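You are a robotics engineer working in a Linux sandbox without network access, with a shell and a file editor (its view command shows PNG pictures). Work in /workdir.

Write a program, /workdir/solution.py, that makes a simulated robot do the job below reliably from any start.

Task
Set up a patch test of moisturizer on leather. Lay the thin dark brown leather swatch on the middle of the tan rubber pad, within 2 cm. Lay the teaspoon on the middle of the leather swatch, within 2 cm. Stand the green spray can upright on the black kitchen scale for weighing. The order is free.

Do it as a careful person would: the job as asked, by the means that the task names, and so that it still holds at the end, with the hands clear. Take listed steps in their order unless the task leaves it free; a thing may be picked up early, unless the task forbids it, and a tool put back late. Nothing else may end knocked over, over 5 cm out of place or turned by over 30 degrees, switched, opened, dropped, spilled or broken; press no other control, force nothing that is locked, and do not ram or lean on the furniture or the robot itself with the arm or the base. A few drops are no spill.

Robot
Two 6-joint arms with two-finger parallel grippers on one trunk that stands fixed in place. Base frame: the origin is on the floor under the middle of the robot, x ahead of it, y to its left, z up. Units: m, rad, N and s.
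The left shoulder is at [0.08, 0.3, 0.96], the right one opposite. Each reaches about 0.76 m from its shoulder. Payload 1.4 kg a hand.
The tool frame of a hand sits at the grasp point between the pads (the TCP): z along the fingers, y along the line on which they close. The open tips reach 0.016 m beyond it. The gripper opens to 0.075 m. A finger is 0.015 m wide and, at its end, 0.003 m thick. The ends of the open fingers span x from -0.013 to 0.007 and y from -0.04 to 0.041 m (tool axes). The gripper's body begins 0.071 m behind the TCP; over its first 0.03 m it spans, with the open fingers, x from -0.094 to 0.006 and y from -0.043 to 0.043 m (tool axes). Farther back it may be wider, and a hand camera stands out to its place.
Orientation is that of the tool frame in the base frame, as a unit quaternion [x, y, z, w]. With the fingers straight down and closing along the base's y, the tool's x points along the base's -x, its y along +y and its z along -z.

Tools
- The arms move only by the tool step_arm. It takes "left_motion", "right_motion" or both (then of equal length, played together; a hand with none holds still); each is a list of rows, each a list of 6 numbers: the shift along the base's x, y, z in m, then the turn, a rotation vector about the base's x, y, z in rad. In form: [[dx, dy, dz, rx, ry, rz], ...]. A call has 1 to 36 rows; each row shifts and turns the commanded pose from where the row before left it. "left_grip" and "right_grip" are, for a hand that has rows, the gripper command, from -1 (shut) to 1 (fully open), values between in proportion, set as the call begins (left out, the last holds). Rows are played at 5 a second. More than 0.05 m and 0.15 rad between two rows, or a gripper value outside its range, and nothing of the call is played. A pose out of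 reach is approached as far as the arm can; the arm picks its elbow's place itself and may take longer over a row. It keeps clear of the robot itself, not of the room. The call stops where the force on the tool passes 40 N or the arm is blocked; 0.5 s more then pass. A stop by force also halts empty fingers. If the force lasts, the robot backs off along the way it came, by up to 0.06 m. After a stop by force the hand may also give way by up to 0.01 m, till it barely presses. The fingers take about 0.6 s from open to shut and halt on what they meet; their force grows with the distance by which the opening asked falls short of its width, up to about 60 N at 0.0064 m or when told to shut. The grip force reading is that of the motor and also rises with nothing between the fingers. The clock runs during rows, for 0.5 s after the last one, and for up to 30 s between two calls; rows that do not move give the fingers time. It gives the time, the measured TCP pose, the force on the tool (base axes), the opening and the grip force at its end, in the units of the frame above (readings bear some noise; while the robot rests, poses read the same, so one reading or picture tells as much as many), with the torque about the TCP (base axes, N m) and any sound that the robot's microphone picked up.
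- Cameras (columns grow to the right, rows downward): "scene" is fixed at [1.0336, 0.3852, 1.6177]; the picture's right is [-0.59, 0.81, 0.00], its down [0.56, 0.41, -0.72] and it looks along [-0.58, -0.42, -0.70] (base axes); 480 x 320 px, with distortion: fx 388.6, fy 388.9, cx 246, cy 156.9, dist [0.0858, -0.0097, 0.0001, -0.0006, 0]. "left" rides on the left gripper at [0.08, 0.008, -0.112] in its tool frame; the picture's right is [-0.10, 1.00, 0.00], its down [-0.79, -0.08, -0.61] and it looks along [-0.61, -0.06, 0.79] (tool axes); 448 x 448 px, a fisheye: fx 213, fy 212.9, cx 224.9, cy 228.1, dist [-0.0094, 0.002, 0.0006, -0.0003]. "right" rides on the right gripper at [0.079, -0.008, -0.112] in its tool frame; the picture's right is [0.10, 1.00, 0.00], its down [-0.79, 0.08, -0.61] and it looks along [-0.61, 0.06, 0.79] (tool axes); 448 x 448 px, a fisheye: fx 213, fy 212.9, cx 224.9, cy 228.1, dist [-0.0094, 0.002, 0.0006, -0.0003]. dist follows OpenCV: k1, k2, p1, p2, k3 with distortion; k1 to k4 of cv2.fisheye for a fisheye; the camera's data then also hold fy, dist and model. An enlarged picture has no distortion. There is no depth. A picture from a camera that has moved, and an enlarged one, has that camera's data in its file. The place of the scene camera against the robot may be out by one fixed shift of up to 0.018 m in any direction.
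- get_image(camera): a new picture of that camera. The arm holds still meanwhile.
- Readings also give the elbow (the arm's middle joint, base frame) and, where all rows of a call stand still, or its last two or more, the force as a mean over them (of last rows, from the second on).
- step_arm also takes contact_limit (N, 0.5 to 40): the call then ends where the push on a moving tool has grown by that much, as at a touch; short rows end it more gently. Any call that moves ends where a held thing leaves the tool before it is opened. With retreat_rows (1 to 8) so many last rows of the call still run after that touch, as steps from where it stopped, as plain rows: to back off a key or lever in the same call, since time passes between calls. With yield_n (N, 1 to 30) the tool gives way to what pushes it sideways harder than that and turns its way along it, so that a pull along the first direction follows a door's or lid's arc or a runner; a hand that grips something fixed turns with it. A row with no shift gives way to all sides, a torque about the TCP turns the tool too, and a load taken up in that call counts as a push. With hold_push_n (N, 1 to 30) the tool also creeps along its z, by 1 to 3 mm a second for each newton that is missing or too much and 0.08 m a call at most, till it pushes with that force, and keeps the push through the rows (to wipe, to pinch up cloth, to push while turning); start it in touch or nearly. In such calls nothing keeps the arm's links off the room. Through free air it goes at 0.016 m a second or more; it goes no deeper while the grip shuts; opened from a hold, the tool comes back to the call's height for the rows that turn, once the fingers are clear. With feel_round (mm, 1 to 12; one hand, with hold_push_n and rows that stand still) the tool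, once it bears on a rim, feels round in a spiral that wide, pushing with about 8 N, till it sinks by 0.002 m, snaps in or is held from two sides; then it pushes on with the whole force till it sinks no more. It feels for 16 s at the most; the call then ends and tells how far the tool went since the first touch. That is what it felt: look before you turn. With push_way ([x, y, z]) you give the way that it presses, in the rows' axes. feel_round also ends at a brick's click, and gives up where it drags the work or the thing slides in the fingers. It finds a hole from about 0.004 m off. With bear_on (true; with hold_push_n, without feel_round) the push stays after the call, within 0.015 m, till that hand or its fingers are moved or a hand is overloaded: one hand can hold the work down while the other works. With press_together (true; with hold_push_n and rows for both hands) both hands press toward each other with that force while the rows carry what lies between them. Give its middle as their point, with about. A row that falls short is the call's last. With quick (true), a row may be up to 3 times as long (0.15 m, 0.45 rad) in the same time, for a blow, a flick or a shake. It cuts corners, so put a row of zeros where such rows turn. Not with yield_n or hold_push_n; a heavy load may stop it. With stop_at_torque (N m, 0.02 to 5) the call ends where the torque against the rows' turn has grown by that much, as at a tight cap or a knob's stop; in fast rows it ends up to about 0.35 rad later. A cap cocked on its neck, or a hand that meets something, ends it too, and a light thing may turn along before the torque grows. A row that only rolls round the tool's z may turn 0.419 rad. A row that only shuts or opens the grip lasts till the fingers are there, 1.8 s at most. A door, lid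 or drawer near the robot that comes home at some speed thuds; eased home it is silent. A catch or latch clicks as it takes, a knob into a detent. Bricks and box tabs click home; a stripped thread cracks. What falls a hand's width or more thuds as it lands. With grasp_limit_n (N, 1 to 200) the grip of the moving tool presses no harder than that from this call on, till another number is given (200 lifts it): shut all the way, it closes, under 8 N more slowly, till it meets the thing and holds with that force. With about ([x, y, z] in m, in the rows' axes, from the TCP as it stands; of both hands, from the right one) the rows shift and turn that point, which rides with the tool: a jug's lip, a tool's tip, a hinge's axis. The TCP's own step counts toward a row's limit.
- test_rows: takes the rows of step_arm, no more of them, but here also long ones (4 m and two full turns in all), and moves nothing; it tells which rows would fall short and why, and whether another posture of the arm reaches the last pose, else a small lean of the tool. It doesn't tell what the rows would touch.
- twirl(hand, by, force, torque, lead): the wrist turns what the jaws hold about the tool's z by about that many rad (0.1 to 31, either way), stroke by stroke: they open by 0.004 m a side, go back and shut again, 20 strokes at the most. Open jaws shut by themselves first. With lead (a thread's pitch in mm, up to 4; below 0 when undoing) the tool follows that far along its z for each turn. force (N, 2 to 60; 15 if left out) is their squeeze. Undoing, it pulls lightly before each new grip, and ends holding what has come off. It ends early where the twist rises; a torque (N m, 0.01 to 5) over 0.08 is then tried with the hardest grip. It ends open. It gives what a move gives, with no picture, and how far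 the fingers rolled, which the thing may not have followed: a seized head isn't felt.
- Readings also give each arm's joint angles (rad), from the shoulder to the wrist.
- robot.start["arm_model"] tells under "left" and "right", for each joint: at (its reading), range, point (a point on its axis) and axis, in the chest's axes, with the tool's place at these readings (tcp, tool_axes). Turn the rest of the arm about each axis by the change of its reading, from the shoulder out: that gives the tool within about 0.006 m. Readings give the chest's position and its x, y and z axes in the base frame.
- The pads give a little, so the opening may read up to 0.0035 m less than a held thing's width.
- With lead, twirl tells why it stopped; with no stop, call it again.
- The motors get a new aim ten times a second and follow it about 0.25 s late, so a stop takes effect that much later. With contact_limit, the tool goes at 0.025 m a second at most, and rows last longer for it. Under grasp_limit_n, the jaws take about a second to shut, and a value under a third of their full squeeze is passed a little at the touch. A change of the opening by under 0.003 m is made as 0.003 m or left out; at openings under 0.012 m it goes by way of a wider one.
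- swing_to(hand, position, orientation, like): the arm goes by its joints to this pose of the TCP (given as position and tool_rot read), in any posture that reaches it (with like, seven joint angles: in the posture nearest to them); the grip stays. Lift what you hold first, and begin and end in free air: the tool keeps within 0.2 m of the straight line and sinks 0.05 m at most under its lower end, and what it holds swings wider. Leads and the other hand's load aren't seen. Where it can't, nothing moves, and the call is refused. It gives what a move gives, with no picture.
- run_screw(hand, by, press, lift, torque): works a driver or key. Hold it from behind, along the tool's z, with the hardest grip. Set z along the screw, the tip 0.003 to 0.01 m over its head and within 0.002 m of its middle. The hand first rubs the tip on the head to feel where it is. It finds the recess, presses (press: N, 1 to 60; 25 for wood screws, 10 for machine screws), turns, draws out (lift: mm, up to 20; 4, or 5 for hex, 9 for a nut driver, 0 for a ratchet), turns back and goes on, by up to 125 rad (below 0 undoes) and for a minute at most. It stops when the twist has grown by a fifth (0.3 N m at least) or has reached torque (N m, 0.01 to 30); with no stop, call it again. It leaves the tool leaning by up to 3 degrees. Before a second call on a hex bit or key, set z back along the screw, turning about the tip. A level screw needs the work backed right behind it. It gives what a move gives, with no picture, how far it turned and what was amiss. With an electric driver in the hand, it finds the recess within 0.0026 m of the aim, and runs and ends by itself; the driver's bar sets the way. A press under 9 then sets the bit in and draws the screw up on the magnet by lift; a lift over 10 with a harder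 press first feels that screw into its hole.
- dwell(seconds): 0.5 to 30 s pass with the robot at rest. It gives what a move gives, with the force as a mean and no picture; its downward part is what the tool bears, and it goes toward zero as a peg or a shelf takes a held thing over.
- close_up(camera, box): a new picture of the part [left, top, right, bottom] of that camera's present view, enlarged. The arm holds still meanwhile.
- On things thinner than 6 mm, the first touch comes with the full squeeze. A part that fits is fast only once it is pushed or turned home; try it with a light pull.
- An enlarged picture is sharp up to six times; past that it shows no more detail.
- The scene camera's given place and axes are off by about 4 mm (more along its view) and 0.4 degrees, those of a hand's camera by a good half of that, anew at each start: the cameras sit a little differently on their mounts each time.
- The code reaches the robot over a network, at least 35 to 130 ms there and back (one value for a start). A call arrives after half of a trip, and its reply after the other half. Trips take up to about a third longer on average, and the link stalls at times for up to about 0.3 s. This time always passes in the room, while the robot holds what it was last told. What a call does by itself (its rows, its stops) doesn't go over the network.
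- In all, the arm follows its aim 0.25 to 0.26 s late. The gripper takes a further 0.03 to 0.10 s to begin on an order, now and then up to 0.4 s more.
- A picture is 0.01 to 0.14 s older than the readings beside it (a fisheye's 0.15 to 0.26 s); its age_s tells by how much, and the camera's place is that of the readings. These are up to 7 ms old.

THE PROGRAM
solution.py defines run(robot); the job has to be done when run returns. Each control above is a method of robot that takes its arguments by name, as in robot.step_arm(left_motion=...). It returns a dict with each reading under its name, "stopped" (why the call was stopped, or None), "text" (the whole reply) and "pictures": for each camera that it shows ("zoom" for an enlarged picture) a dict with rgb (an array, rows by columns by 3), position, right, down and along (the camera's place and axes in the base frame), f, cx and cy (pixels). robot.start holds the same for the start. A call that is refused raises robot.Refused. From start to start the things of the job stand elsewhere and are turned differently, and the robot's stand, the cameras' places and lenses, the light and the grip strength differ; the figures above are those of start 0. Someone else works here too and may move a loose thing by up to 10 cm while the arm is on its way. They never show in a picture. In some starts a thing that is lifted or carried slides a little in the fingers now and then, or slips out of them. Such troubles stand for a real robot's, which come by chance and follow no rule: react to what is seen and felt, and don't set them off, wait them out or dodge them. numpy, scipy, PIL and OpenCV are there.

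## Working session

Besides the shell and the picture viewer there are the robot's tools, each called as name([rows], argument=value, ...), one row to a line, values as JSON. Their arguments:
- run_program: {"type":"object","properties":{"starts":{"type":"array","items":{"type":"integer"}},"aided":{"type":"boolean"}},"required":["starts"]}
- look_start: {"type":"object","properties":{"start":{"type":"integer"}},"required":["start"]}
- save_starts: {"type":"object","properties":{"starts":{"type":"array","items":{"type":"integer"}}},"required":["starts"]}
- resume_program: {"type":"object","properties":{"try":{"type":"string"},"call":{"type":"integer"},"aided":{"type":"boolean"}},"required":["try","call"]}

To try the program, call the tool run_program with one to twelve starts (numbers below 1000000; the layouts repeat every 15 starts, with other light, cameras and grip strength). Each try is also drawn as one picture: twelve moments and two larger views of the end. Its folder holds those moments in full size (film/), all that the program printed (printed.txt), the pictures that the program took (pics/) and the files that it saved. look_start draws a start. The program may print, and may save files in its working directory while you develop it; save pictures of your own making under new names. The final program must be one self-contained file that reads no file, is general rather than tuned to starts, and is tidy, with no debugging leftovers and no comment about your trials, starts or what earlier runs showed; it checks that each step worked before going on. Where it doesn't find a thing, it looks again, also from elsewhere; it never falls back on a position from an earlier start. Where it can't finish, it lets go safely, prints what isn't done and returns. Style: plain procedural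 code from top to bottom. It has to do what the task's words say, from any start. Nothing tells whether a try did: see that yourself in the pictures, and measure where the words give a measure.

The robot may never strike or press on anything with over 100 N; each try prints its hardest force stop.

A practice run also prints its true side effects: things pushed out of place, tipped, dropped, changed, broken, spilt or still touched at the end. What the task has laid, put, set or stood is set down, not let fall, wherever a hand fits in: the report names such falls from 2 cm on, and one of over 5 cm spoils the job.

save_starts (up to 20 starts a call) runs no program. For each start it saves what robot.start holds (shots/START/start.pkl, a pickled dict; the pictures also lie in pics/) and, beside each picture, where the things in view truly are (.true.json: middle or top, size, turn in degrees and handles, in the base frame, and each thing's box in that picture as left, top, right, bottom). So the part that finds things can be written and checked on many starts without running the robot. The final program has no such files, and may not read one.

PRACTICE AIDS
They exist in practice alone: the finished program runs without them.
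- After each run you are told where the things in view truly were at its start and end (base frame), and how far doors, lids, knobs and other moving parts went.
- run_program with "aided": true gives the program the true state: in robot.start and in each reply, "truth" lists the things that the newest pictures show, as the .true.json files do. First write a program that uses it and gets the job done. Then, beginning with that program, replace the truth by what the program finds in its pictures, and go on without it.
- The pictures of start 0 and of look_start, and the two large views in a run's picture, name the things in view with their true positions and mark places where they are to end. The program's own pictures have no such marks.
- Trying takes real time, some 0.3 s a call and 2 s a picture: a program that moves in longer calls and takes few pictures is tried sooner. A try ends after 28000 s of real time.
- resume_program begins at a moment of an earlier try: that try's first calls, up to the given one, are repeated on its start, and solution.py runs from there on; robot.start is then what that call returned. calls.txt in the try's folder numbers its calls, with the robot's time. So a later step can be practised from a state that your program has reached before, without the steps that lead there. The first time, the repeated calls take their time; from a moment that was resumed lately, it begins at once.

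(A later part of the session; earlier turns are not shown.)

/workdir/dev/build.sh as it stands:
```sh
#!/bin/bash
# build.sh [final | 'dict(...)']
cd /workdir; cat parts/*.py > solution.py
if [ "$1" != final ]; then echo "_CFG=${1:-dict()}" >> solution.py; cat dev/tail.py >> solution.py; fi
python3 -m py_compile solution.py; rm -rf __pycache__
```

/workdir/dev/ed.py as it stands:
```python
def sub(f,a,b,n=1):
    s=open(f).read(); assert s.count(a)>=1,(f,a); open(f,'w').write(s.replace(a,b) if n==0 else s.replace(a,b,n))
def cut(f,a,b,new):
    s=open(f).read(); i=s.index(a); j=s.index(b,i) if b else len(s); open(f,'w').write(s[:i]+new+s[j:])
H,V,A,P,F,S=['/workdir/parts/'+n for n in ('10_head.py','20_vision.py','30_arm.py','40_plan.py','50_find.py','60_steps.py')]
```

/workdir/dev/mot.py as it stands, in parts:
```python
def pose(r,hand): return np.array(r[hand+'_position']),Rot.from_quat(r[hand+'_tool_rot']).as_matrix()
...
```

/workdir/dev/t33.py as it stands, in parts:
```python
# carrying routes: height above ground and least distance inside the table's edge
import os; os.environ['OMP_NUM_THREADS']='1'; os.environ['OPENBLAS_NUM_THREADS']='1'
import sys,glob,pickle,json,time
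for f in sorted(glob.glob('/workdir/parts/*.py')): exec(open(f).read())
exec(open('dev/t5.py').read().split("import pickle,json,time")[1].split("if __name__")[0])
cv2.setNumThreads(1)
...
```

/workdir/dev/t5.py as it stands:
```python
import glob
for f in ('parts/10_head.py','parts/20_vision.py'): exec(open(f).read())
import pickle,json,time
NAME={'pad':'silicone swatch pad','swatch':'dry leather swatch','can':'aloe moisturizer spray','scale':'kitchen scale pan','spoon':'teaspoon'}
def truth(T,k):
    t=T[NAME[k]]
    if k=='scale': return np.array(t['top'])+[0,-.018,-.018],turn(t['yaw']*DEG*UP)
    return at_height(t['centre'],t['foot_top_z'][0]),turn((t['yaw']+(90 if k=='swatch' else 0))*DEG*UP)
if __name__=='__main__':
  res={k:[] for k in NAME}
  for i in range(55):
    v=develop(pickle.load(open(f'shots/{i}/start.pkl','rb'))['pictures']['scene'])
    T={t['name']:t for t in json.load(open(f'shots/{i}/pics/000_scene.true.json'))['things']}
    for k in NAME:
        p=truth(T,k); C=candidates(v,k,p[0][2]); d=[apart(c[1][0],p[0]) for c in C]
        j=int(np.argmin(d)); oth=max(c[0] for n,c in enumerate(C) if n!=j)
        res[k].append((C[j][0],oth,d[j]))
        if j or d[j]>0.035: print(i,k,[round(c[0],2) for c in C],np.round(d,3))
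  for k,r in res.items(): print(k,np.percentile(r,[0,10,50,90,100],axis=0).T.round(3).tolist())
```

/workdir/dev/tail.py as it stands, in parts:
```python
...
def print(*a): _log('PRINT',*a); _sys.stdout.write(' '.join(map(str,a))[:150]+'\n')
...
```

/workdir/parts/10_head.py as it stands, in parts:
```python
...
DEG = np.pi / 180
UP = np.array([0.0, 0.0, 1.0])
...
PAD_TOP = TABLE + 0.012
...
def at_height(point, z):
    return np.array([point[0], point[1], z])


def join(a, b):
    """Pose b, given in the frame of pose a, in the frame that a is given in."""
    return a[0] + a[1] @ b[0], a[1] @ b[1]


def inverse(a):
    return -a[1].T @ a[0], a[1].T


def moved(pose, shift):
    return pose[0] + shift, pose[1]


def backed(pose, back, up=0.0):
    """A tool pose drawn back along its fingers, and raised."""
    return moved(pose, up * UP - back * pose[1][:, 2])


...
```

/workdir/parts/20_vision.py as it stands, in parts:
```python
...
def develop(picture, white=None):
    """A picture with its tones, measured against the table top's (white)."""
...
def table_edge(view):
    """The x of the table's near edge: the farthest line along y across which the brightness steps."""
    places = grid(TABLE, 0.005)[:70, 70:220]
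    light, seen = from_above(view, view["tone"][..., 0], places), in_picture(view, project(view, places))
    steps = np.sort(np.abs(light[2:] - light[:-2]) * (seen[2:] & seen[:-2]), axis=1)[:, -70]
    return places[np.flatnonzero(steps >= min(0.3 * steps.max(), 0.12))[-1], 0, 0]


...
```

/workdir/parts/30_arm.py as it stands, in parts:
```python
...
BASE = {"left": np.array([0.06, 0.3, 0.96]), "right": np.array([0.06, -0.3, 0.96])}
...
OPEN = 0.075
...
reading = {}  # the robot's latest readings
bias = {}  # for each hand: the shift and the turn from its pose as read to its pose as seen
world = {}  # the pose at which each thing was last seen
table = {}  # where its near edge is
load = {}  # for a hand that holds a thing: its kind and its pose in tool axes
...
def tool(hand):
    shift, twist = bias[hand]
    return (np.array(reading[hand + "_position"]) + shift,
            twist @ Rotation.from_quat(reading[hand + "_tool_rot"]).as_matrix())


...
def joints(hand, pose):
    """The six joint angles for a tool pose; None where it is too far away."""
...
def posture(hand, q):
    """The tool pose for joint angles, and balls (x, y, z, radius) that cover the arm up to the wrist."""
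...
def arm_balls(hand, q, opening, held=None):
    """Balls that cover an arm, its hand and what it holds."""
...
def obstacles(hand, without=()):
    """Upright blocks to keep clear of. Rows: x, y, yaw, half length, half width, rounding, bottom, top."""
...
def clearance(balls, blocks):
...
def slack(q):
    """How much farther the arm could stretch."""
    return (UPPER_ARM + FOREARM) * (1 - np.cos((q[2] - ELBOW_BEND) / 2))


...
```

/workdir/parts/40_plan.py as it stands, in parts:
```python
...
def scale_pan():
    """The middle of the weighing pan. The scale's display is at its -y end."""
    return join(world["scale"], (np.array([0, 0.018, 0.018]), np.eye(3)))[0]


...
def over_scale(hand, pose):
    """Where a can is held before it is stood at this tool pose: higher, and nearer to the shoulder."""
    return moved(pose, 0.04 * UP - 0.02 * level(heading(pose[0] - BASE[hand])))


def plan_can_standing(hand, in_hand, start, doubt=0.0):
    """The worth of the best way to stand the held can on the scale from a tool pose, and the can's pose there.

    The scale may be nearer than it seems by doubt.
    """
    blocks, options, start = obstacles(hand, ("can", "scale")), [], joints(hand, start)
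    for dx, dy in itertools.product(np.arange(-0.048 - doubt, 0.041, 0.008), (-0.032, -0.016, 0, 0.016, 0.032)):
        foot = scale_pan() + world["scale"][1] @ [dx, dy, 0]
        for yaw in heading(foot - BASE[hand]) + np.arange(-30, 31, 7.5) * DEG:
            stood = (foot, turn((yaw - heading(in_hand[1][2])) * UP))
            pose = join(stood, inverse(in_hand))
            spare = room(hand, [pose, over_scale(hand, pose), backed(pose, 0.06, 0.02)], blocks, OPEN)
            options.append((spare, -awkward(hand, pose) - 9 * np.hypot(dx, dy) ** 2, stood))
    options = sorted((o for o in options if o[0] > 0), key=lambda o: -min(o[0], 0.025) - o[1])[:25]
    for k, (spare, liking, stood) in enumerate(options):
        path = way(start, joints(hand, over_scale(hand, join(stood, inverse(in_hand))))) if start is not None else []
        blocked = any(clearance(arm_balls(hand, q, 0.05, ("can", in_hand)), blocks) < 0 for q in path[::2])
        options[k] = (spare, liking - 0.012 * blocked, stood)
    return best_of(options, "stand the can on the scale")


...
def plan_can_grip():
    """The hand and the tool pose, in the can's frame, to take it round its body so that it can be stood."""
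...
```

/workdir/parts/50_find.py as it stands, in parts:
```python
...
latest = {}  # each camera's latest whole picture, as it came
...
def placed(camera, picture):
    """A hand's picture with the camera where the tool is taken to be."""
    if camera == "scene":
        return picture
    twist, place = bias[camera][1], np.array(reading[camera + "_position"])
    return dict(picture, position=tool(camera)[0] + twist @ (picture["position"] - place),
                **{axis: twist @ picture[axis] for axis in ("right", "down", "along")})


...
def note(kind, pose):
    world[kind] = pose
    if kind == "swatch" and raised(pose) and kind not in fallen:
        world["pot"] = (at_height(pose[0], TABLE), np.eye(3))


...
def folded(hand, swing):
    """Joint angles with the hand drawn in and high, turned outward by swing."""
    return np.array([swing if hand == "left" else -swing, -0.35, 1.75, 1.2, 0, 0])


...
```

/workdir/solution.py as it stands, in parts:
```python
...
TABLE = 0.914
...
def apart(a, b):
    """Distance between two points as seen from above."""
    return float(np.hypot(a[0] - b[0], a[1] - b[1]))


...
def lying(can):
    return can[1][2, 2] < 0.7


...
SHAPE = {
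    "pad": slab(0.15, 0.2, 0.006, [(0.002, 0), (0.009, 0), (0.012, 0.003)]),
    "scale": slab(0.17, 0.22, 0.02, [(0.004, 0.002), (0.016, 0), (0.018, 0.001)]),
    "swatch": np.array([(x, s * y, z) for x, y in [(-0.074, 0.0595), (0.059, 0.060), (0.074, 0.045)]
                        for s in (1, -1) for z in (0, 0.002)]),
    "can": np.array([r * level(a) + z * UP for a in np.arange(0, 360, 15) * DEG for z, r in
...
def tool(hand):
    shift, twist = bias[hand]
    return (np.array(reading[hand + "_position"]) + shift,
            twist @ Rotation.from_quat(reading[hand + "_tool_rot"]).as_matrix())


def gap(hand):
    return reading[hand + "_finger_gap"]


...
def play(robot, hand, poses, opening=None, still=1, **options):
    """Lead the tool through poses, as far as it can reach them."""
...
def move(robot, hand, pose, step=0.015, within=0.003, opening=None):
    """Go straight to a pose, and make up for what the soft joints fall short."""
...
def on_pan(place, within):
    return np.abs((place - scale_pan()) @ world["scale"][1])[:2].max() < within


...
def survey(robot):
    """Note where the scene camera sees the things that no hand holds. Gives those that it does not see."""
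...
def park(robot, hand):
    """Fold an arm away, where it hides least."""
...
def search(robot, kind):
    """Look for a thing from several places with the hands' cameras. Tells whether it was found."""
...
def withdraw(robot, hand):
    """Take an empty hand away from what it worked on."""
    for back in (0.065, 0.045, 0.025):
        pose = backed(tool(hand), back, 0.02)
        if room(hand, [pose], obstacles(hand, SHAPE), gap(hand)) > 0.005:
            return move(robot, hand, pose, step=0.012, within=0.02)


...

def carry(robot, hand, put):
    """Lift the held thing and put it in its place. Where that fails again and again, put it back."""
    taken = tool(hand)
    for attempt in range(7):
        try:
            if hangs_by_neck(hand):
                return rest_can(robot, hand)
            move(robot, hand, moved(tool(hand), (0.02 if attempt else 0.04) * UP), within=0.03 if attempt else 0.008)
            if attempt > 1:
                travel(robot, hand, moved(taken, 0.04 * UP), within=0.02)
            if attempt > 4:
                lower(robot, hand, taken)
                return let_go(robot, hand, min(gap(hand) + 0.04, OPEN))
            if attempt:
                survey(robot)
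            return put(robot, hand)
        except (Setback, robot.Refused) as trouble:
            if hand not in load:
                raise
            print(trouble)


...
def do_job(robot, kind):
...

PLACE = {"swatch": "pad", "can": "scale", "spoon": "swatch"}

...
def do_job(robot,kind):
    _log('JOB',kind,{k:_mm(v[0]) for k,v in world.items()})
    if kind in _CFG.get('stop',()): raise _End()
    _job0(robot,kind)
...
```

run_program(starts=[100,101,102,103,104,105,106,107,108,109,110,111], aided=true)

```text
start 100: the program ran to its end; ended at 148 s after 123 calls; force stops 0; side effects: none; picture: runs/027_start100/film.png
truly, at the start (base frame, m): dry leather swatch middle [0.61, -0.07, 1.01], turned -90.0 degrees; silicone swatch pad middle [0.528, 0.122, 0.92], turned 93.0 degrees; teaspoon middle [0.522, 0.234, 0.921], turned 0.0 degrees; aloe moisturizer spray middle [0.688, -0.257, 1.009], turned 15.0 degrees; kitchen scale pan top [0.764, -0.032, 0.932], turned 0.0 degrees; cotton bud pot middle [0.61, -0.07, 0.961], turned -90.0 degrees; aloe spray collar middle [0.688, -0.257, 1.111], turned to 0.0 degrees (shut 0.0, open 35.0); aloe spray button middle [0.688, -0.257, 1.126], slid to -0.0 (shut 0.0, open 0.004); kitchen scale middle [0.764, -0.05, 0.923], turned 0.0 degrees
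truly, at the end (base frame, m): dry leather swatch middle [0.533, 0.128, 0.927], turned -90.0 degrees; silicone swatch pad middle [0.528, 0.122, 0.92], turned 93.0 degrees; teaspoon middle [0.534, 0.127, 0.935], turned -18.0 degrees; aloe moisturizer spray middle [0.751, -0.068, 1.027], turned 52.0 degrees; kitchen scale pan top [0.764, -0.032, 0.932], turned 0.0 degrees; cotton bud pot middle [0.61, -0.07, 0.962], turned -90.0 degrees
truly, parts that move: aloe spray collar turns from 0 (shut) to 35 (open) degrees: 0 at the start, 0 to 0 on the way, 0 at the end; aloe spray button slides from 0 (shut) to 4 (open) mm: -0 at the start, -0 to -0 on the way, -0 at the end; kitchen scale tare button slides from 0 (shut) to 2 (open) mm: -0 at the start, -0 to -0 on the way, -0 at the end

start 101: the program ran to its end; ended at 144 s after 135 calls; force stops 0; side effects: none; picture: runs/027_start101/film.png
truly, at the start (base frame, m): dry leather swatch middle [0.61, -0.17, 1.01], turned -90.0 degrees; silicone swatch pad middle [0.552, 0.13, 0.92], turned 92.0 degrees; teaspoon middle [0.526, 0.309, 0.921], turned 0.0 degrees; aloe moisturizer spray middle [0.559, -0.279, 1.009], turned 1.0 degrees; kitchen scale pan top [0.796, -0.132, 0.932], turned 0.0 degrees; cotton bud pot middle [0.61, -0.17, 0.961], turned -90.0 degrees; aloe spray collar middle [0.559, -0.279, 1.111], turned to 0.0 degrees (shut 0.0, open 35.0); aloe spray button middle [0.559, -0.279, 1.126], slid to -0.0 (shut 0.0, open 0.004); envelope middle [0.845, 0.285, 0.914], its own corners [[0.755, 0.38, 0.914], [0.837, 0.154, 0.917], [0.935, 0.19, 0.917], [0.853, 0.416, 0.914]], 100% lying open
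truly, at the end (base frame, m): dry leather swatch middle [0.552, 0.128, 0.927], turned -81.0 degrees; silicone swatch pad middle [0.552, 0.13, 0.92], turned 92.0 degrees; teaspoon middle [0.554, 0.129, 0.935], turned -20.0 degrees; aloe moisturizer spray middle [0.761, -0.168, 1.027], turned 31.0 degrees; kitchen scale pan top [0.796, -0.132, 0.932], turned 0.0 degrees; cotton bud pot middle [0.61, -0.17, 0.962], turned -90.0 degrees
truly, parts that move: aloe spray collar turns from 0 (shut) to 35 (open) degrees: 0 at the start, 0 to 0 on the way, 0 at the end; aloe spray button slides from 0 (shut) to 4 (open) mm: -0 at the start, -0 to -0 on the way, -0 at the end; kitchen scale tare button slides from 0 (shut) to 2 (open) mm: -0 at the start, -0 to -0 on the way, -0 at the end

start 102: the program ran to its end; ended at 178 s after 148 calls; force stops 0; side effects: none; picture: runs/027_start102/film.png
truly, at the start (base frame, m): dry leather swatch middle [0.61, -0.07, 1.01], turned -90.0 degrees; silicone swatch pad middle [0.54, 0.207, 0.92], turned 152.0 degrees; teaspoon middle [0.588, 0.42, 0.921], turned 0.0 degrees; aloe moisturizer spray middle [0.646, -0.329, 1.009], turned 152.0 degrees; kitchen scale pan top [0.761, -0.032, 0.932], turned 0.0 degrees; cotton bud pot middle [0.61, -0.07, 0.961], turned -90.0 degrees; aloe spray collar middle [0.646, -0.329, 1.111], turned to 0.0 degrees (shut 0.0, open 35.0); aloe spray button middle [0.646, -0.329, 1.126], slid to -0.0 (shut 0.0, open 0.004); kitchen scale middle [0.761, -0.05, 0.923], turned 0.0 degrees
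truly, at the end (base frame, m): dry leather swatch middle [0.539, 0.21, 0.927], turned -59.0 degrees; silicone swatch pad middle [0.54, 0.207, 0.92], turned 152.0 degrees; teaspoon middle [0.545, 0.207, 0.935], turned 1.0 degrees; aloe moisturizer spray middle [0.746, -0.075, 1.027], turned -173.0 degrees; kitchen scale pan top [0.761, -0.032, 0.932], turned 0.0 degrees; cotton bud pot middle [0.61, -0.07, 0.962], turned -90.0 degrees
truly, parts that move: aloe spray collar turns from 0 (shut) to 35 (open) degrees: 0 at the start, 0 to 0 on the way, 0 at the end; aloe spray button slides from 0 (shut) to 4 (open) mm: -0 at the start, -0 to -0 on the way, -0 at the end; kitchen scale tare button slides from 0 (shut) to 2 (open) mm: -0 at the start, -0 to -0 on the way, -0 at the end
the left hand does not see the spoon where it should be

start 103: the program ran to its end; ended at 153 s after 137 calls; force stops 0; side effects: none; picture: runs/027_start103/film.png
truly, at the start (base frame, m): dry leather swatch middle [0.46, -0.07, 1.01], turned -90.0 degrees; silicone swatch pad middle [0.455, 0.137, 0.92], turned 102.0 degrees; teaspoon middle [0.459, 0.371, 0.921], turned 0.0 degrees; aloe moisturizer spray middle [0.41, -0.192, 1.009], turned -149.0 degrees; kitchen scale pan top [0.68, -0.065, 0.932], turned 0.0 degrees; aloe spray collar middle [0.41, -0.192, 1.111], turned to 0.0 degrees (shut 0.0, open 35.0); aloe spray button middle [0.41, -0.192, 1.126], slid to -0.0 (shut 0.0, open 0.004); cotton bud pot middle [0.46, -0.07, 0.961], turned -90.0 degrees; envelope middle [0.695, 0.385, 0.914], its own corners [[0.605, 0.48, 0.914], [0.687, 0.254, 0.917], [0.785, 0.29, 0.917], [0.703, 0.516, 0.914]], 100% lying open
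truly, at the end (base frame, m): dry leather swatch middle [0.453, 0.133, 0.927], turned -65.0 degrees; silicone swatch pad middle [0.455, 0.137, 0.92], turned 102.0 degrees; teaspoon middle [0.451, 0.131, 0.935], turned 2.0 degrees; aloe moisturizer spray middle [0.688, -0.07, 1.028], turned -144.0 degrees; kitchen scale pan top [0.68, -0.065, 0.932], turned 0.0 degrees; cotton bud pot middle [0.46, -0.07, 0.962], turned -90.0 degrees; envelope middle [0.695, 0.385, 0.914], its own corners [[0.605, 0.48, 0.914], [0.687, 0.254, 0.917], [0.785, 0.29, 0.917], [0.703, 0.516, 0.914]], 100% lying open
truly, parts that move: aloe spray collar turns from 0 (shut) to 35 (open) degrees: 0 at the start, 0 to 0 on the way, 0 at the end; aloe spray button slides from 0 (shut) to 4 (open) mm: -0 at the start, -0 to -0 on the way, -0 at the end; kitchen scale tare button slides from 0 (shut) to 2 (open) mm: -0 at the start, -0 to -0 on the way, -0 at the end

start 104: the program ran to its end; ended at 151 s after 141 calls; force stops 0; side effects: none; picture: runs/027_start104/film.png
truly, at the start (base frame, m): dry leather swatch middle [0.46, -0.22, 1.01], turned -90.0 degrees; silicone swatch pad middle [0.466, -0.006, 0.92], turned 126.0 degrees; teaspoon middle [0.483, 0.19, 0.921], turned 0.0 degrees; aloe moisturizer spray middle [0.444, -0.46, 1.009], turned 70.0 degrees; kitchen scale pan top [0.68, -0.231, 0.932], turned 0.0 degrees; aloe spray collar middle [0.444, -0.46, 1.111], turned to 0.0 degrees (shut 0.0, open 35.0); aloe spray button middle [0.444, -0.46, 1.126], slid to -0.0 (shut 0.0, open 0.004); cotton bud pot middle [0.46, -0.22, 0.961], turned -90.0 degrees; envelope middle [0.695, 0.235, 0.914], its own corners [[0.605, 0.33, 0.914],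 [0.687, 0.104, 0.917], [0.785, 0.14, 0.917], [0.703, 0.366, 0.914]], 100% lying open
truly, at the end (base frame, m): dry leather swatch middle [0.464, -0.01, 0.927], turned -69.0 degrees; silicone swatch pad middle [0.466, -0.006, 0.92], turned 126.0 degrees; teaspoon middle [0.465, -0.013, 0.935], turned -9.0 degrees; aloe moisturizer spray middle [0.696, -0.239, 1.027], turned 108.0 degrees; kitchen scale pan top [0.68, -0.231, 0.932], turned 0.0 degrees; cotton bud pot middle [0.46, -0.22, 0.962], turned -90.0 degrees; aloe spray collar middle [0.696, -0.239, 1.129], turned to 0.0 degrees (shut 0.0, open 35.0); aloe spray button middle [0.696, -0.239, 1.144], slid to -0.0 (shut 0.0, open 0.004); kitchen scale middle [0.68, -0.249, 0.923], turned 0.0 degrees; envelope middle [0.695, 0.235, 0.914], its own corners [[0.605, 0.33, 0.914], [0.687, 0.104, 0.917], [0.785, 0.14, 0.917], [0.703, 0.366, 0.914]], 100% lying open
truly, parts that move: aloe spray collar turns from 0 (shut) to 35 (open) degrees: 0 at the start, 0 to 0 on the way, 0 at the end; aloe spray button slides from 0 (shut) to 4 (open) mm: -0 at the start, -0 to -0 on the way, -0 at the end; kitchen scale tare button slides from 0 (shut) to 2 (open) mm: -0 at the start, -0 to -0 on the way, -0 at the end

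start 105: the program ran to its end; ended at 141 s after 126 calls; force stops 0; side effects: none; picture: runs/027_start105/film.png
truly, at the start (base frame, m): dry leather swatch middle [0.61, -0.07, 1.01], turned -90.0 degrees; silicone swatch pad middle [0.522, 0.104, 0.92], turned 172.0 degrees; teaspoon middle [0.616, 0.264, 0.921], turned 0.0 degrees; aloe moisturizer spray middle [0.666, -0.235, 1.009], turned 87.0 degrees; kitchen scale pan top [0.744, -0.032, 0.932], turned 0.0 degrees; cotton bud pot middle [0.61, -0.07, 0.961], turned -90.0 degrees; aloe spray collar middle [0.666, -0.235, 1.111], turned to 0.0 degrees (shut 0.0, open 35.0); aloe spray button middle [0.666, -0.235, 1.126], slid to -0.0 (shut 0.0, open 0.004); kitchen scale middle [0.744, -0.05, 0.923], turned 0.0 degrees; kitchen scale tare button middle [0.799, -0.136, 0.933], slid to -0.0 (shut 0.0, open 0.002)
truly, at the end (base frame, m): dry leather swatch middle [0.524, 0.108, 0.927], turned -78.0 degrees; silicone swatch pad middle [0.522, 0.104, 0.92], turned 172.0 degrees; teaspoon middle [0.526, 0.104, 0.935], turned -19.0 degrees; aloe moisturizer spray middle [0.736, -0.05, 1.027], turned 132.0 degrees; kitchen scale pan top [0.744, -0.032, 0.932], turned 0.0 degrees; cotton bud pot middle [0.61, -0.07, 0.962], turned -90.0 degrees
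truly, parts that move: aloe spray collar turns from 0 (shut) to 35 (open) degrees: 0 at the start, 0 to 0 on the way, 0 at the end; aloe spray button slides from 0 (shut) to 4 (open) mm: -0 at the start, -0 to -0 on the way, -0 at the end; kitchen scale tare button slides from 0 (shut) to 2 (open) mm: -0 at the start, -0 to -0 on the way, -0 at the end

start 106: the program ran to its end; ended at 145 s after 137 calls; force stops 0; side effects: none; picture: runs/027_start106/film.png
truly, at the start (base frame, m): dry leather swatch middle [0.61, -0.17, 1.01], turned -90.0 degrees; silicone swatch pad middle [0.549, 0.004, 0.92], turned -38.0 degrees; teaspoon middle [0.533, 0.32, 0.921], turned 0.0 degrees; aloe moisturizer spray middle [0.683, -0.366, 1.009], turned 10.0 degrees; kitchen scale pan top [0.782, -0.132, 0.932], turned 0.0 degrees; cotton bud pot middle [0.61, -0.17, 0.961], turned -90.0 degrees; aloe spray collar middle [0.683, -0.366, 1.111], turned to 0.0 degrees (shut 0.0, open 35.0); aloe spray button middle [0.683, -0.366, 1.126], slid to -0.0 (shut 0.0, open 0.004); kitchen scale middle [0.782, -0.15, 0.923], turned 0.0 degrees; kitchen scale tare button middle [0.837, -0.236, 0.933], slid to -0.0 (shut 0.0, open 0.002); envelope middle [0.845, 0.285, 0.914], its own corners [[0.755, 0.38, 0.914], [0.837, 0.154, 0.917], [0.935, 0.19, 0.917], [0.853, 0.416, 0.914]], 100% lying open
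truly, at the end (base frame, m): dry leather swatch middle [0.548, 0.004, 0.927], turned -65.0 degrees; silicone swatch pad middle [0.549, 0.004, 0.92], turned -38.0 degrees; teaspoon middle [0.548, 0.002, 0.935], turned 1.0 degrees; aloe moisturizer spray middle [0.763, -0.166, 1.028], turned 49.0 degrees; kitchen scale pan top [0.782, -0.132, 0.932], turned 0.0 degrees; cotton bud pot middle [0.61, -0.17, 0.962], turned -90.0 degrees
truly, parts that move: aloe spray collar turns from 0 (shut) to 35 (open) degrees: 0 at the start, 0 to 0 on the way, 0 at the end; aloe spray button slides from 0 (shut) to 4 (open) mm: -0 at the start, -0 to -0 on the way, -0 at the end; kitchen scale tare button slides from 0 (shut) to 2 (open) mm: -0 at the start, -0 to -0 on the way, -0 at the end

start 107: the program ran to its end; ended at 147 s after 131 calls; force stops 0; side effects: none; picture: runs/027_start107/film.png
truly, at the start (base frame, m): dry leather swatch middle [0.46, -0.12, 1.01], turned -90.0 degrees; silicone swatch pad middle [0.466, 0.029, 0.92], turned 97.0 degrees; teaspoon middle [0.442, 0.189, 0.921], turned 0.0 degrees; aloe moisturizer spray middle [0.473, -0.283, 1.009], turned -141.0 degrees; kitchen scale pan top [0.68, -0.135, 0.932], turned 0.0 degrees; aloe spray collar middle [0.473, -0.283, 1.111], turned to 0.0 degrees (shut 0.0, open 35.0); aloe spray button middle [0.473, -0.283, 1.126], slid to -0.0 (shut 0.0, open 0.004); envelope middle [0.695, 0.335, 0.914], its own corners [[0.605, 0.43, 0.914], [0.687, 0.204, 0.917], [0.785, 0.24, 0.917], [0.703, 0.466, 0.914]], 100% lying open; cotton bud pot middle [0.46, -0.12, 0.961], turned -90.0 degrees
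truly, at the end (base frame, m): dry leather swatch middle [0.467, 0.031, 0.927], turned -77.0 degrees; silicone swatch pad middle [0.466, 0.029, 0.92], turned 97.0 degrees; teaspoon middle [0.467, 0.031, 0.935], turned -10.0 degrees; aloe moisturizer spray middle [0.684, -0.135, 1.027], turned -128.0 degrees; kitchen scale pan top [0.68, -0.135, 0.932], turned 0.0 degrees; cotton bud pot middle [0.46, -0.12, 0.962], turned -90.0 degrees; envelope middle [0.695, 0.335, 0.914], its own corners [[0.605, 0.43, 0.914], [0.687, 0.204, 0.917], [0.785, 0.24, 0.917], [0.703, 0.466, 0.914]], 100% lying open; aloe spray collar middle [0.684, -0.135, 1.129], turned to 0.0 degrees (shut 0.0, open 35.0); aloe spray button middle [0.684, -0.135, 1.144], slid to -0.0 (shut 0.0, open 0.004)
truly, parts that move: aloe spray collar turns from 0 (shut) to 35 (open) degrees: 0 at the start, 0 to 0 on the way, 0 at the end; aloe spray button slides from 0 (shut) to 4 (open) mm: -0 at the start, -0 to -0 on the way, -0 at the end; kitchen scale tare button slides from 0 (shut) to 2 (open) mm: -0 at the start, -0 to -0 on the way, -0 at the end

start 108: the program ran to its end; ended at 142 s after 118 calls; force stops 0; side effects: none; picture: runs/027_start108/film.png
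truly, at the start (base frame, m): dry leather swatch middle [0.61, -0.07, 1.01], turned -90.0 degrees; silicone swatch pad middle [0.54, 0.117, 0.92], turned -82.0 degrees; teaspoon middle [0.561, 0.407, 0.921], turned 0.0 degrees; aloe moisturizer spray middle [0.561, -0.272, 1.009], turned 38.0 degrees; kitchen scale pan top [0.751, -0.032, 0.932], turned 0.0 degrees; aloe spray collar middle [0.561, -0.272, 1.111], turned to 0.0 degrees (shut 0.0, open 35.0); aloe spray button middle [0.561, -0.272, 1.126], slid to -0.0 (shut 0.0, open 0.004); cotton bud pot middle [0.61, -0.07, 0.961], turned -90.0 degrees
truly, at the end (base frame, m): dry leather swatch middle [0.54, 0.115, 0.927], turned -81.0 degrees; silicone swatch pad middle [0.54, 0.117, 0.92], turned -82.0 degrees; teaspoon middle [0.543, 0.115, 0.935], turned 1.0 degrees; aloe moisturizer spray middle [0.728, -0.051, 1.027], turned 86.0 degrees; kitchen scale pan top [0.751, -0.032, 0.932], turned 0.0 degrees; cotton bud pot middle [0.61, -0.07, 0.962], turned -90.0 degrees
truly, parts that move: aloe spray collar turns from 0 (shut) to 35 (open) degrees: 0 at the start, 0 to 0 on the way, 0 at the end; aloe spray button slides from 0 (shut) to 4 (open) mm: -0 at the start, -0 to -0 on the way, -0 at the end; kitchen scale tare button slides from 0 (shut) to 2 (open) mm: -0 at the start, -0 to -0 on the way, -0 at the end

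start 109: the program ran to its end; ended at 150 s after 134 calls; force stops 0; side effects: none; picture: runs/027_start109/film.png
truly, at the start (base frame, m): dry leather swatch middle [0.46, -0.12, 1.01], turned -90.0 degrees; silicone swatch pad middle [0.429, 0.117, 0.92], turned -73.0 degrees; teaspoon middle [0.523, 0.321, 0.921], turned 0.0 degrees; aloe moisturizer spray middle [0.449, -0.313, 1.009], turned -124.0 degrees; kitchen scale pan top [0.68, -0.105, 0.932], turned 0.0 degrees; aloe spray collar middle [0.449, -0.313, 1.111], turned to 0.0 degrees (shut 0.0, open 35.0); aloe spray button middle [0.449, -0.313, 1.126], slid to -0.0 (shut 0.0, open 0.004); envelope middle [0.695, 0.335, 0.914], its own corners [[0.605, 0.43, 0.914], [0.687, 0.204, 0.917], [0.785, 0.24, 0.917], [0.703, 0.466, 0.914]], 100% lying open; cotton bud pot middle [0.46, -0.12, 0.961], turned -90.0 degrees
truly, at the end (base frame, m): dry leather swatch middle [0.43, 0.118, 0.927], turned -89.0 degrees; silicone swatch pad middle [0.429, 0.117, 0.92], turned -73.0 degrees; teaspoon middle [0.43, 0.118, 0.935], turned -29.0 degrees; aloe moisturizer spray middle [0.686, -0.107, 1.027], turned -96.0 degrees; kitchen scale pan top [0.68, -0.105, 0.932], turned 0.0 degrees; cotton bud pot middle [0.46, -0.12, 0.962], turned -90.0 degrees; envelope middle [0.695, 0.335, 0.914], its own corners [[0.605, 0.43, 0.914], [0.687, 0.204, 0.917], [0.785, 0.24, 0.917], [0.703, 0.466, 0.914]], 100% lying open
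truly, parts that move: aloe spray collar turns from 0 (shut) to 35 (open) degrees: 0 at the start, 0 to 0 on the way, 0 at the end; aloe spray button slides from 0 (shut) to 4 (open) mm: -0 at the start, -0 to -0 on the way, -0 at the end; kitchen scale tare button slides from 0 (shut) to 2 (open) mm: -0 at the start, -0 to -0 on the way, -0 at the end

start 110: the program ran to its end; ended at 161 s after 135 calls; force stops 0; side effects: none; picture: runs/027_start110/film.png
truly, at the start (base frame, m): dry leather swatch middle [0.46, -0.12, 1.01], turned -90.0 degrees; silicone swatch pad middle [0.384, 0.105, 0.92], turned -99.0 degrees; teaspoon middle [0.438, 0.38, 0.921], turned 0.0 degrees; aloe moisturizer spray middle [0.522, -0.343, 1.009], turned -174.0 degrees; kitchen scale pan top [0.646, -0.082, 0.932], turned 0.0 degrees; aloe spray collar middle [0.522, -0.343, 1.111], turned to 0.0 degrees (shut 0.0, open 35.0); aloe spray button middle [0.522, -0.343, 1.126], slid to -0.0 (shut 0.0, open 0.004); envelope middle [0.695, 0.335, 0.914], its own corners [[0.605, 0.43, 0.914], [0.687, 0.204, 0.917], [0.785, 0.24, 0.917], [0.703, 0.466, 0.914]], 100% lying open; cotton bud pot middle [0.46, -0.12, 0.961], turned -90.0 degrees
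truly, at the end (base frame, m): dry leather swatch middle [0.385, 0.104, 0.927], turned -95.0 degrees; silicone swatch pad middle [0.384, 0.105, 0.92], turned -99.0 degrees; teaspoon middle [0.389, 0.109, 0.935], turned -28.0 degrees; aloe moisturizer spray middle [0.648, -0.083, 1.028], turned -134.0 degrees; kitchen scale pan top [0.646, -0.082, 0.932], turned 0.0 degrees; cotton bud pot middle [0.46, -0.12, 0.962], turned -90.0 degrees; envelope middle [0.695, 0.335, 0.914], its own corners [[0.605, 0.43, 0.914], [0.687, 0.204, 0.917], [0.785, 0.24, 0.917], [0.703, 0.466, 0.914]], 100% lying open; aloe spray collar middle [0.648, -0.083, 1.129], turned to 0.0 degrees (shut 0.0, open 35.0); aloe spray button middle [0.648, -0.083, 1.144], slid to -0.0 (shut 0.0, open 0.004)
truly, parts that move: aloe spray collar turns from 0 (shut) to 35 (open) degrees: 0 at the start, 0 to 0 on the way, 0 at the end; aloe spray button slides from 0 (shut) to 4 (open) mm: -0 at the start, -0 to -0 on the way, -0 at the end; kitchen scale tare button slides from 0 (shut) to 2 (open) mm: -0 at the start, -0 to -0 on the way, -0 at the end

start 111: the program ran to its end; ended at 153 s after 134 calls; force stops 0; side effects: none; picture: runs/027_start111/film.png
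truly, at the start (base frame, m): dry leather swatch middle [0.46, -0.12, 1.01], turned -90.0 degrees; silicone swatch pad middle [0.438, 0.092, 0.92], turned 22.0 degrees; teaspoon middle [0.449, 0.321, 0.921], turned 0.0 degrees; aloe moisturizer spray middle [0.462, -0.291, 1.009], turned 63.0 degrees; kitchen scale pan top [0.714, -0.082, 0.932], turned 0.0 degrees; aloe spray collar middle [0.462, -0.291, 1.111], turned to 0.0 degrees (shut 0.0, open 35.0); aloe spray button middle [0.462, -0.291, 1.126], slid to -0.0 (shut 0.0, open 0.004); cotton bud pot middle [0.46, -0.12, 0.961], turned -90.0 degrees
truly, at the end (base frame, m): dry leather swatch middle [0.439, 0.095, 0.927], turned -90.0 degrees; silicone swatch pad middle [0.438, 0.092, 0.92], turned 22.0 degrees; teaspoon middle [0.442, 0.093, 0.935], turned -30.0 degrees; aloe moisturizer spray middle [0.716, -0.087, 1.027], turned 81.0 degrees; kitchen scale pan top [0.714, -0.082, 0.932], turned 0.0 degrees; cotton bud pot middle [0.46, -0.12, 0.962], turned -90.0 degrees; envelope middle [0.695, 0.335, 0.914], its own corners [[0.605, 0.43, 0.914], [0.687, 0.204, 0.917], [0.785, 0.24, 0.917], [0.703, 0.466, 0.914]], 100% lying open
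truly, parts that move: aloe spray collar turns from 0 (shut) to 35 (open) degrees: 0 at the start, 0 to 0 on the way, 0 at the end; aloe spray button slides from 0 (shut) to 4 (open) mm: -0 at the start, -0 to -0 on the way, -0 at the end; kitchen scale tare button slides from 0 (shut) to 2 (open) mm: -0 at the start, -0 to -0 on the way, -0 at the end
```

```bash
cd /workdir && cat > dev/t35.py <<'E'
import sys,glob,re,numpy as np
rows=[]
for r in sys.argv[1:]:
  for d in sorted(glob.glob(f'runs/{r}_*')):
    L=open(d+'/log.txt').read(); s=int(d.split('start')[1])
    g=lambda k:np.array(eval(re.findall(r'TRUE %s (\[.*?\])'%k,L)[-1]))
    c,p=g('can'),g('scale'); rows.append((s%15,s,p[:2],np.round((c-p)[:2]*1e3),round(np.hypot(*(c-p)[:2])*1e3),round(np.hypot(p[0]-.06,p[1]+.3),3)))
for r in sorted(rows,key=lambda r:r[-1]): print(*r)
E
python3 dev/t35.py 021 027
```

```text
14 74 [ 0.68  -0.231] [  6. -10.] 12 0.624
14 104 [ 0.68  -0.231] [16. -8.] 18 0.624
5 65 [ 0.646 -0.082] [ 8. -3.] 9 0.625
5 110 [ 0.646 -0.082] [ 2. -1.] 2 0.625
2 107 [ 0.68  -0.135] [4. 0.] 4 0.642
4 64 [ 0.68  -0.105] [ 9. -8.] 12 0.65
4 109 [ 0.68  -0.105] [ 6. -2.] 6 0.65
13 73 [ 0.68  -0.065] [5. 2.] 5 0.663
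13 103 [ 0.68  -0.065] [ 8. -5.] 9 0.663
6 66 [ 0.714 -0.082] [  5. -13.] 14 0.689
6 111 [ 0.714 -0.082] [ 2. -5.] 5 0.689
0 75 [ 0.744 -0.032] [-10. -22.] 24 0.735
0 105 [ 0.744 -0.032] [ -8. -18.] 20 0.735
9 69 [0.73  0.011] [-14. -20.] 24 0.739
1 106 [ 0.782 -0.132] [-19. -34.] 39 0.741
3 108 [ 0.751 -0.032] [-23. -19.] 30 0.741
12 72 [ 0.761 -0.032] [-19. -39.] 43 0.75
12 102 [ 0.761 -0.032] [-15. -43.] 46 0.75
10 70 [ 0.764 -0.032] [-17. -39.] 43 0.753
10 100 [ 0.764 -0.032] [-13. -36.] 38 0.753
11 71 [ 0.796 -0.132] [ -7. -32.] 33 0.755
11 101 [ 0.796 -0.132] [-35. -36.] 50 0.755
7 67 [ 0.83  -0.186] [-26.  -8.] 27 0.778
8 68 [ 0.83  -0.163] [-27. -40.] 48 0.782
```

```bash
cd /workdir && cat > dev/t36.py <<'E'
import os; os.environ['OMP_NUM_THREADS']='1'; os.environ['OPENBLAS_NUM_THREADS']='1'
import sys,glob,pickle,json,time
for f in sorted(glob.glob('/workdir/parts/*.py')): exec(open(f).read().replace('- 9 * np.hypot(dx, dy)','- W * np.hypot(dx, dy)'))
exec(open('dev/t5.py').read().split("import pickle,json,time")[1].split("if __name__")[0])
cv2.setNumThreads(1)
from multiprocessing import Pool
def setarm(h,q):
    p=posture(h,q)[0]; reading[h+'_position']=p[0]; reading[h+'_tool_rot']=Rotation.from_matrix(p[1]).as_quat()
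def one(i):
    global W
    st=pickle.load(open(f'shots/{i}/start.pkl','rb')); reading.update(st); v=develop(st['pictures']['scene']); latest['scene']=v
    bias.update({h:(np.zeros(3),np.eye(3)) for h in BASE}); load.clear()
    T={t['name']:t for t in json.load(open(f'shots/{i}/pics/000_scene.true.json'))['things']}
    world.clear(); out=[]; table['edge']=table_edge(v)
    for k in NAME: note(k,truth(T,k))
    world['swatch']=(at_height(world['pad'][0],PAD_TOP),world['swatch'][1])
    for h in BASE: setarm(h,folded(h,0.5))
    for W in (9,15,25):
        hand,hold=plan_can_grip(); start=moved(join(world['can'],hold),0.04*UP); ih=inverse(hold)
        end=plan_can_standing(hand,ih,start)[1]; pose=join(end,ih if 0 else hold); q=joints(hand,pose); B=obstacles(hand,('can','scale','table'))
        cl=min(clearance(arm_balls(hand,joints(hand,p),OPEN),B) for p in [pose,over_scale(hand,pose),backed(pose,0.06,0.02)])
        out.append(f"W{W} off {np.round((end[0]-scale_pan())[:2]*1e3)} clear {cl*1e3:3.0f} slack {slack(q)*1e3:3.0f} pitch {-np.arcsin(pose[1][2,2])/DEG:2.0f}")
    return f"{i:2d} "+' | '.join(out)
with Pool() as P:
    for o in P.map(one,[0,9,1,3,12,10,11,7,8]): print(o)
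E
python3 dev/t36.py
```

```text
 0 W9 off [-16. -16.] clear  28 slack   8 pitch  4 | W15 off [-16. -16.] clear  28 slack   8 pitch  4 | W25 off [-16. -16.] clear  28 slack   8 pitch  4
 9 W9 off [-8.  0.] clear  26 slack  12 pitch  4 | W15 off [-8.  0.] clear  26 slack  12 pitch  4 | W25 off [-8.  0.] clear  26 slack  12 pitch  4
 1 W9 off [ -8. -32.] clear  23 slack   8 pitch  4 | W15 off [ -8. -16.] clear  13 slack   5 pitch  4 | W25 off [ -8. -16.] clear  13 slack   5 pitch  4
 3 W9 off [-24. -16.] clear  28 slack   9 pitch  4 | W15 off [ -8. -16.] clear  18 slack   6 pitch  4 | W25 off [ -8. -16.] clear  18 slack   6 pitch  4
12 W9 off [-16. -32.] clear  31 slack  10 pitch  4 | W15 off [-16. -16.] clear  18 slack   5 pitch  4 | W25 off [-16. -16.] clear  18 slack   5 pitch  4
10 W9 off [-16. -32.] clear  31 slack   7 pitch  4 | W15 off [-16. -32.] clear  31 slack   7 pitch  4 | W25 off [ -8. -16.] clear   7 slack   3 pitch  4
11 W9 off [-24. -32.] clear  22 slack   9 pitch  4 | W15 off [-16. -16.] clear  17 slack   7 pitch -0 | W25 off [-16. -16.] clear  17 slack   7 pitch -0
 7 W9 off [-48.   0.] clear  26 slack   8 pitch  8 | W15 off [-32.   0.] clear  26 slack  10 pitch -0 | W25 off [-32.   0.] clear  26 slack  10 pitch -0
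 8 W9 off [-40. -16.] clear  26 slack  12 pitch -0 | W15 off [-40. -16.] clear  26 slack  12 pitch -0 | W25 off [-24. -16.] clear  10 slack   2 pitch -0
```

```bash
cd /workdir && python3 - <<'E'
exec(open('dev/ed.py').read())
sub(P,'- 9 * np.hypot(dx, dy)','- 14 * np.hypot(dx, dy)')
cut(S,'PLACE = {',None,'''# ---------------------------------------------------------------- the job

PLACE = {"swatch": "pad", "can": "scale", "spoon": "swatch"}


def in_place(kind):
    """Whether a thing was last seen where it belongs. What has fallen there is set down anew, if it can be gripped."""
    if kind in fallen and kind != "swatch":
        return False
    if kind == "can":
        return not lying(world["can"]) and on_pan(world["can"][0], 0.058)
    return apart(world[kind][0], world[PLACE[kind]][0]) < 0.014 and world[kind][0][2] < TABLE + 0.03


def begin(robot):
    for record in (reading, world, table, load, fallen, latest, missed):
        record.clear()
    reading.update(robot.start)
    latest["scene"] = robot.start["pictures"]["scene"]
    bias.update({hand: (np.zeros(3), np.eye(3)) for hand in BASE})


def clear_arms(robot):
    for hand in BASE:
        if tool(hand)[0][2] < 0.97:
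            move(robot, hand, (at_height(tool(hand)[0], 1.0), tool(hand)[1]), step=0.03, within=0.02)
        park(robot, hand)


def run(robot):
    """Round by round: clear the arms away, look at everything, and do the first step that is not seen to be done."""
    begin(robot)
    undone, tries, misses = list(PLACE), dict.fromkeys(PLACE, 0), dict.fromkeys(SHAPE, 0)
    for _ in range(28):
        try:
            clear_arms(robot)
            unseen = [kind for kind in survey(robot) if misses[kind] > 1 or not search(robot, kind)]
            for kind in unseen:
                misses[kind] += 1
            seen = [kind for kind in PLACE if kind not in unseen and PLACE[kind] not in unseen]
            undone = [kind for kind in PLACE if kind not in seen or not in_place(kind)]
            ready = [kind for kind in undone if kind in seen and tries[kind] < 10 and PLACE[kind] not in undone]
            if not ready and all(misses[kind] > 1 for kind in unseen):
                break
            if ready:
                tries[ready[0]] += 1
                do_job(robot, ready[0])
        except (Setback, robot.Refused, ValueError, LookupError) as trouble:
            print(trouble)
    if undone:
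        print("Not done:", ", ".join(f"the {kind} on the {PLACE[kind]}" for kind in undone))
''')
sub(S,'''        carry(robot, hand, put)
    except (Setback, robot.Refused) as trouble:
        print(trouble)
        play(robot, hand, [], opening=min(gap(hand) + 0.024, OPEN), still=3)
        withdraw(robot, hand)
        bias[hand] = (np.zeros(3), np.eye(3))
''','''        carry(robot, hand, put)
    except (Setback, robot.Refused) as trouble:
        print(trouble)
        play(robot, hand, [], opening=min(gap(hand) + 0.024, OPEN), still=3)
        withdraw(robot, hand)
        bias[hand] = (np.zeros(3), np.eye(3))
''')
sub(S,'''            return put(robot, hand)
        except (Setback, robot.Refused) as trouble:''','''            return put(robot, hand)
        except (Setback, robot.Refused, ValueError, LookupError) as trouble:''')
E
dev/build.sh final; python3 -m pyflakes solution.py 2>&1 | head; awk 'length>122{print FILENAME": "FNR": "length}' parts/*.py; python3 - <<'E'
import ast,re
s=open('/workdir/solution.py').read(); t=ast.parse(s)
names=[n.name for n in t.body if isinstance(n,ast.FunctionDef)]+[x.id for n in t.body if isinstance(n,ast.Assign) for tg in n.targets for x in ast.walk(tg) if isinstance(x,ast.Name)]
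print([n for n in names if len(re.findall(r'\b'+n+r'\b',s))<2]); print([n.name for n in t.body if isinstance(n,ast.FunctionDef) and not ast.get_docstring(n)])
E
```

```text
python3.13: No module named pyflakes
parts/20_vision.py: 83: 126
parts/20_vision.py: 201: 128
parts/20_vision.py: 255: 126
parts/30_arm.py: 102: 129
parts/30_arm.py: 206: 123
parts/30_arm.py: 209: 127
parts/40_plan.py: 110: 124
parts/40_plan.py: 200: 123
parts/40_plan.py: 227: 129
parts/50_find.py: 152: 129
parts/50_find.py: 307: 124
parts/60_steps.py: 124: 123
['run']
['turn_between', 'heading', 'level', 'at_height', 'inverse', 'moved', 'lying', 'in_picture', 'sample', 'from_above', 'tool', 'gap', 'hangs_by_neck', 'present_joints', 'clearance', 'straight', 'yaws_toward', 'on_pan', 'look', 'note', 'landmarks', 'grip', 'let_go', 'take_swatch', 'lay_swatch', 'take_can', 'relay_can', 'stand_can', 'take_spoon', 'lay_spoon', 'do_job', 'begin', 'clear_arms']
```

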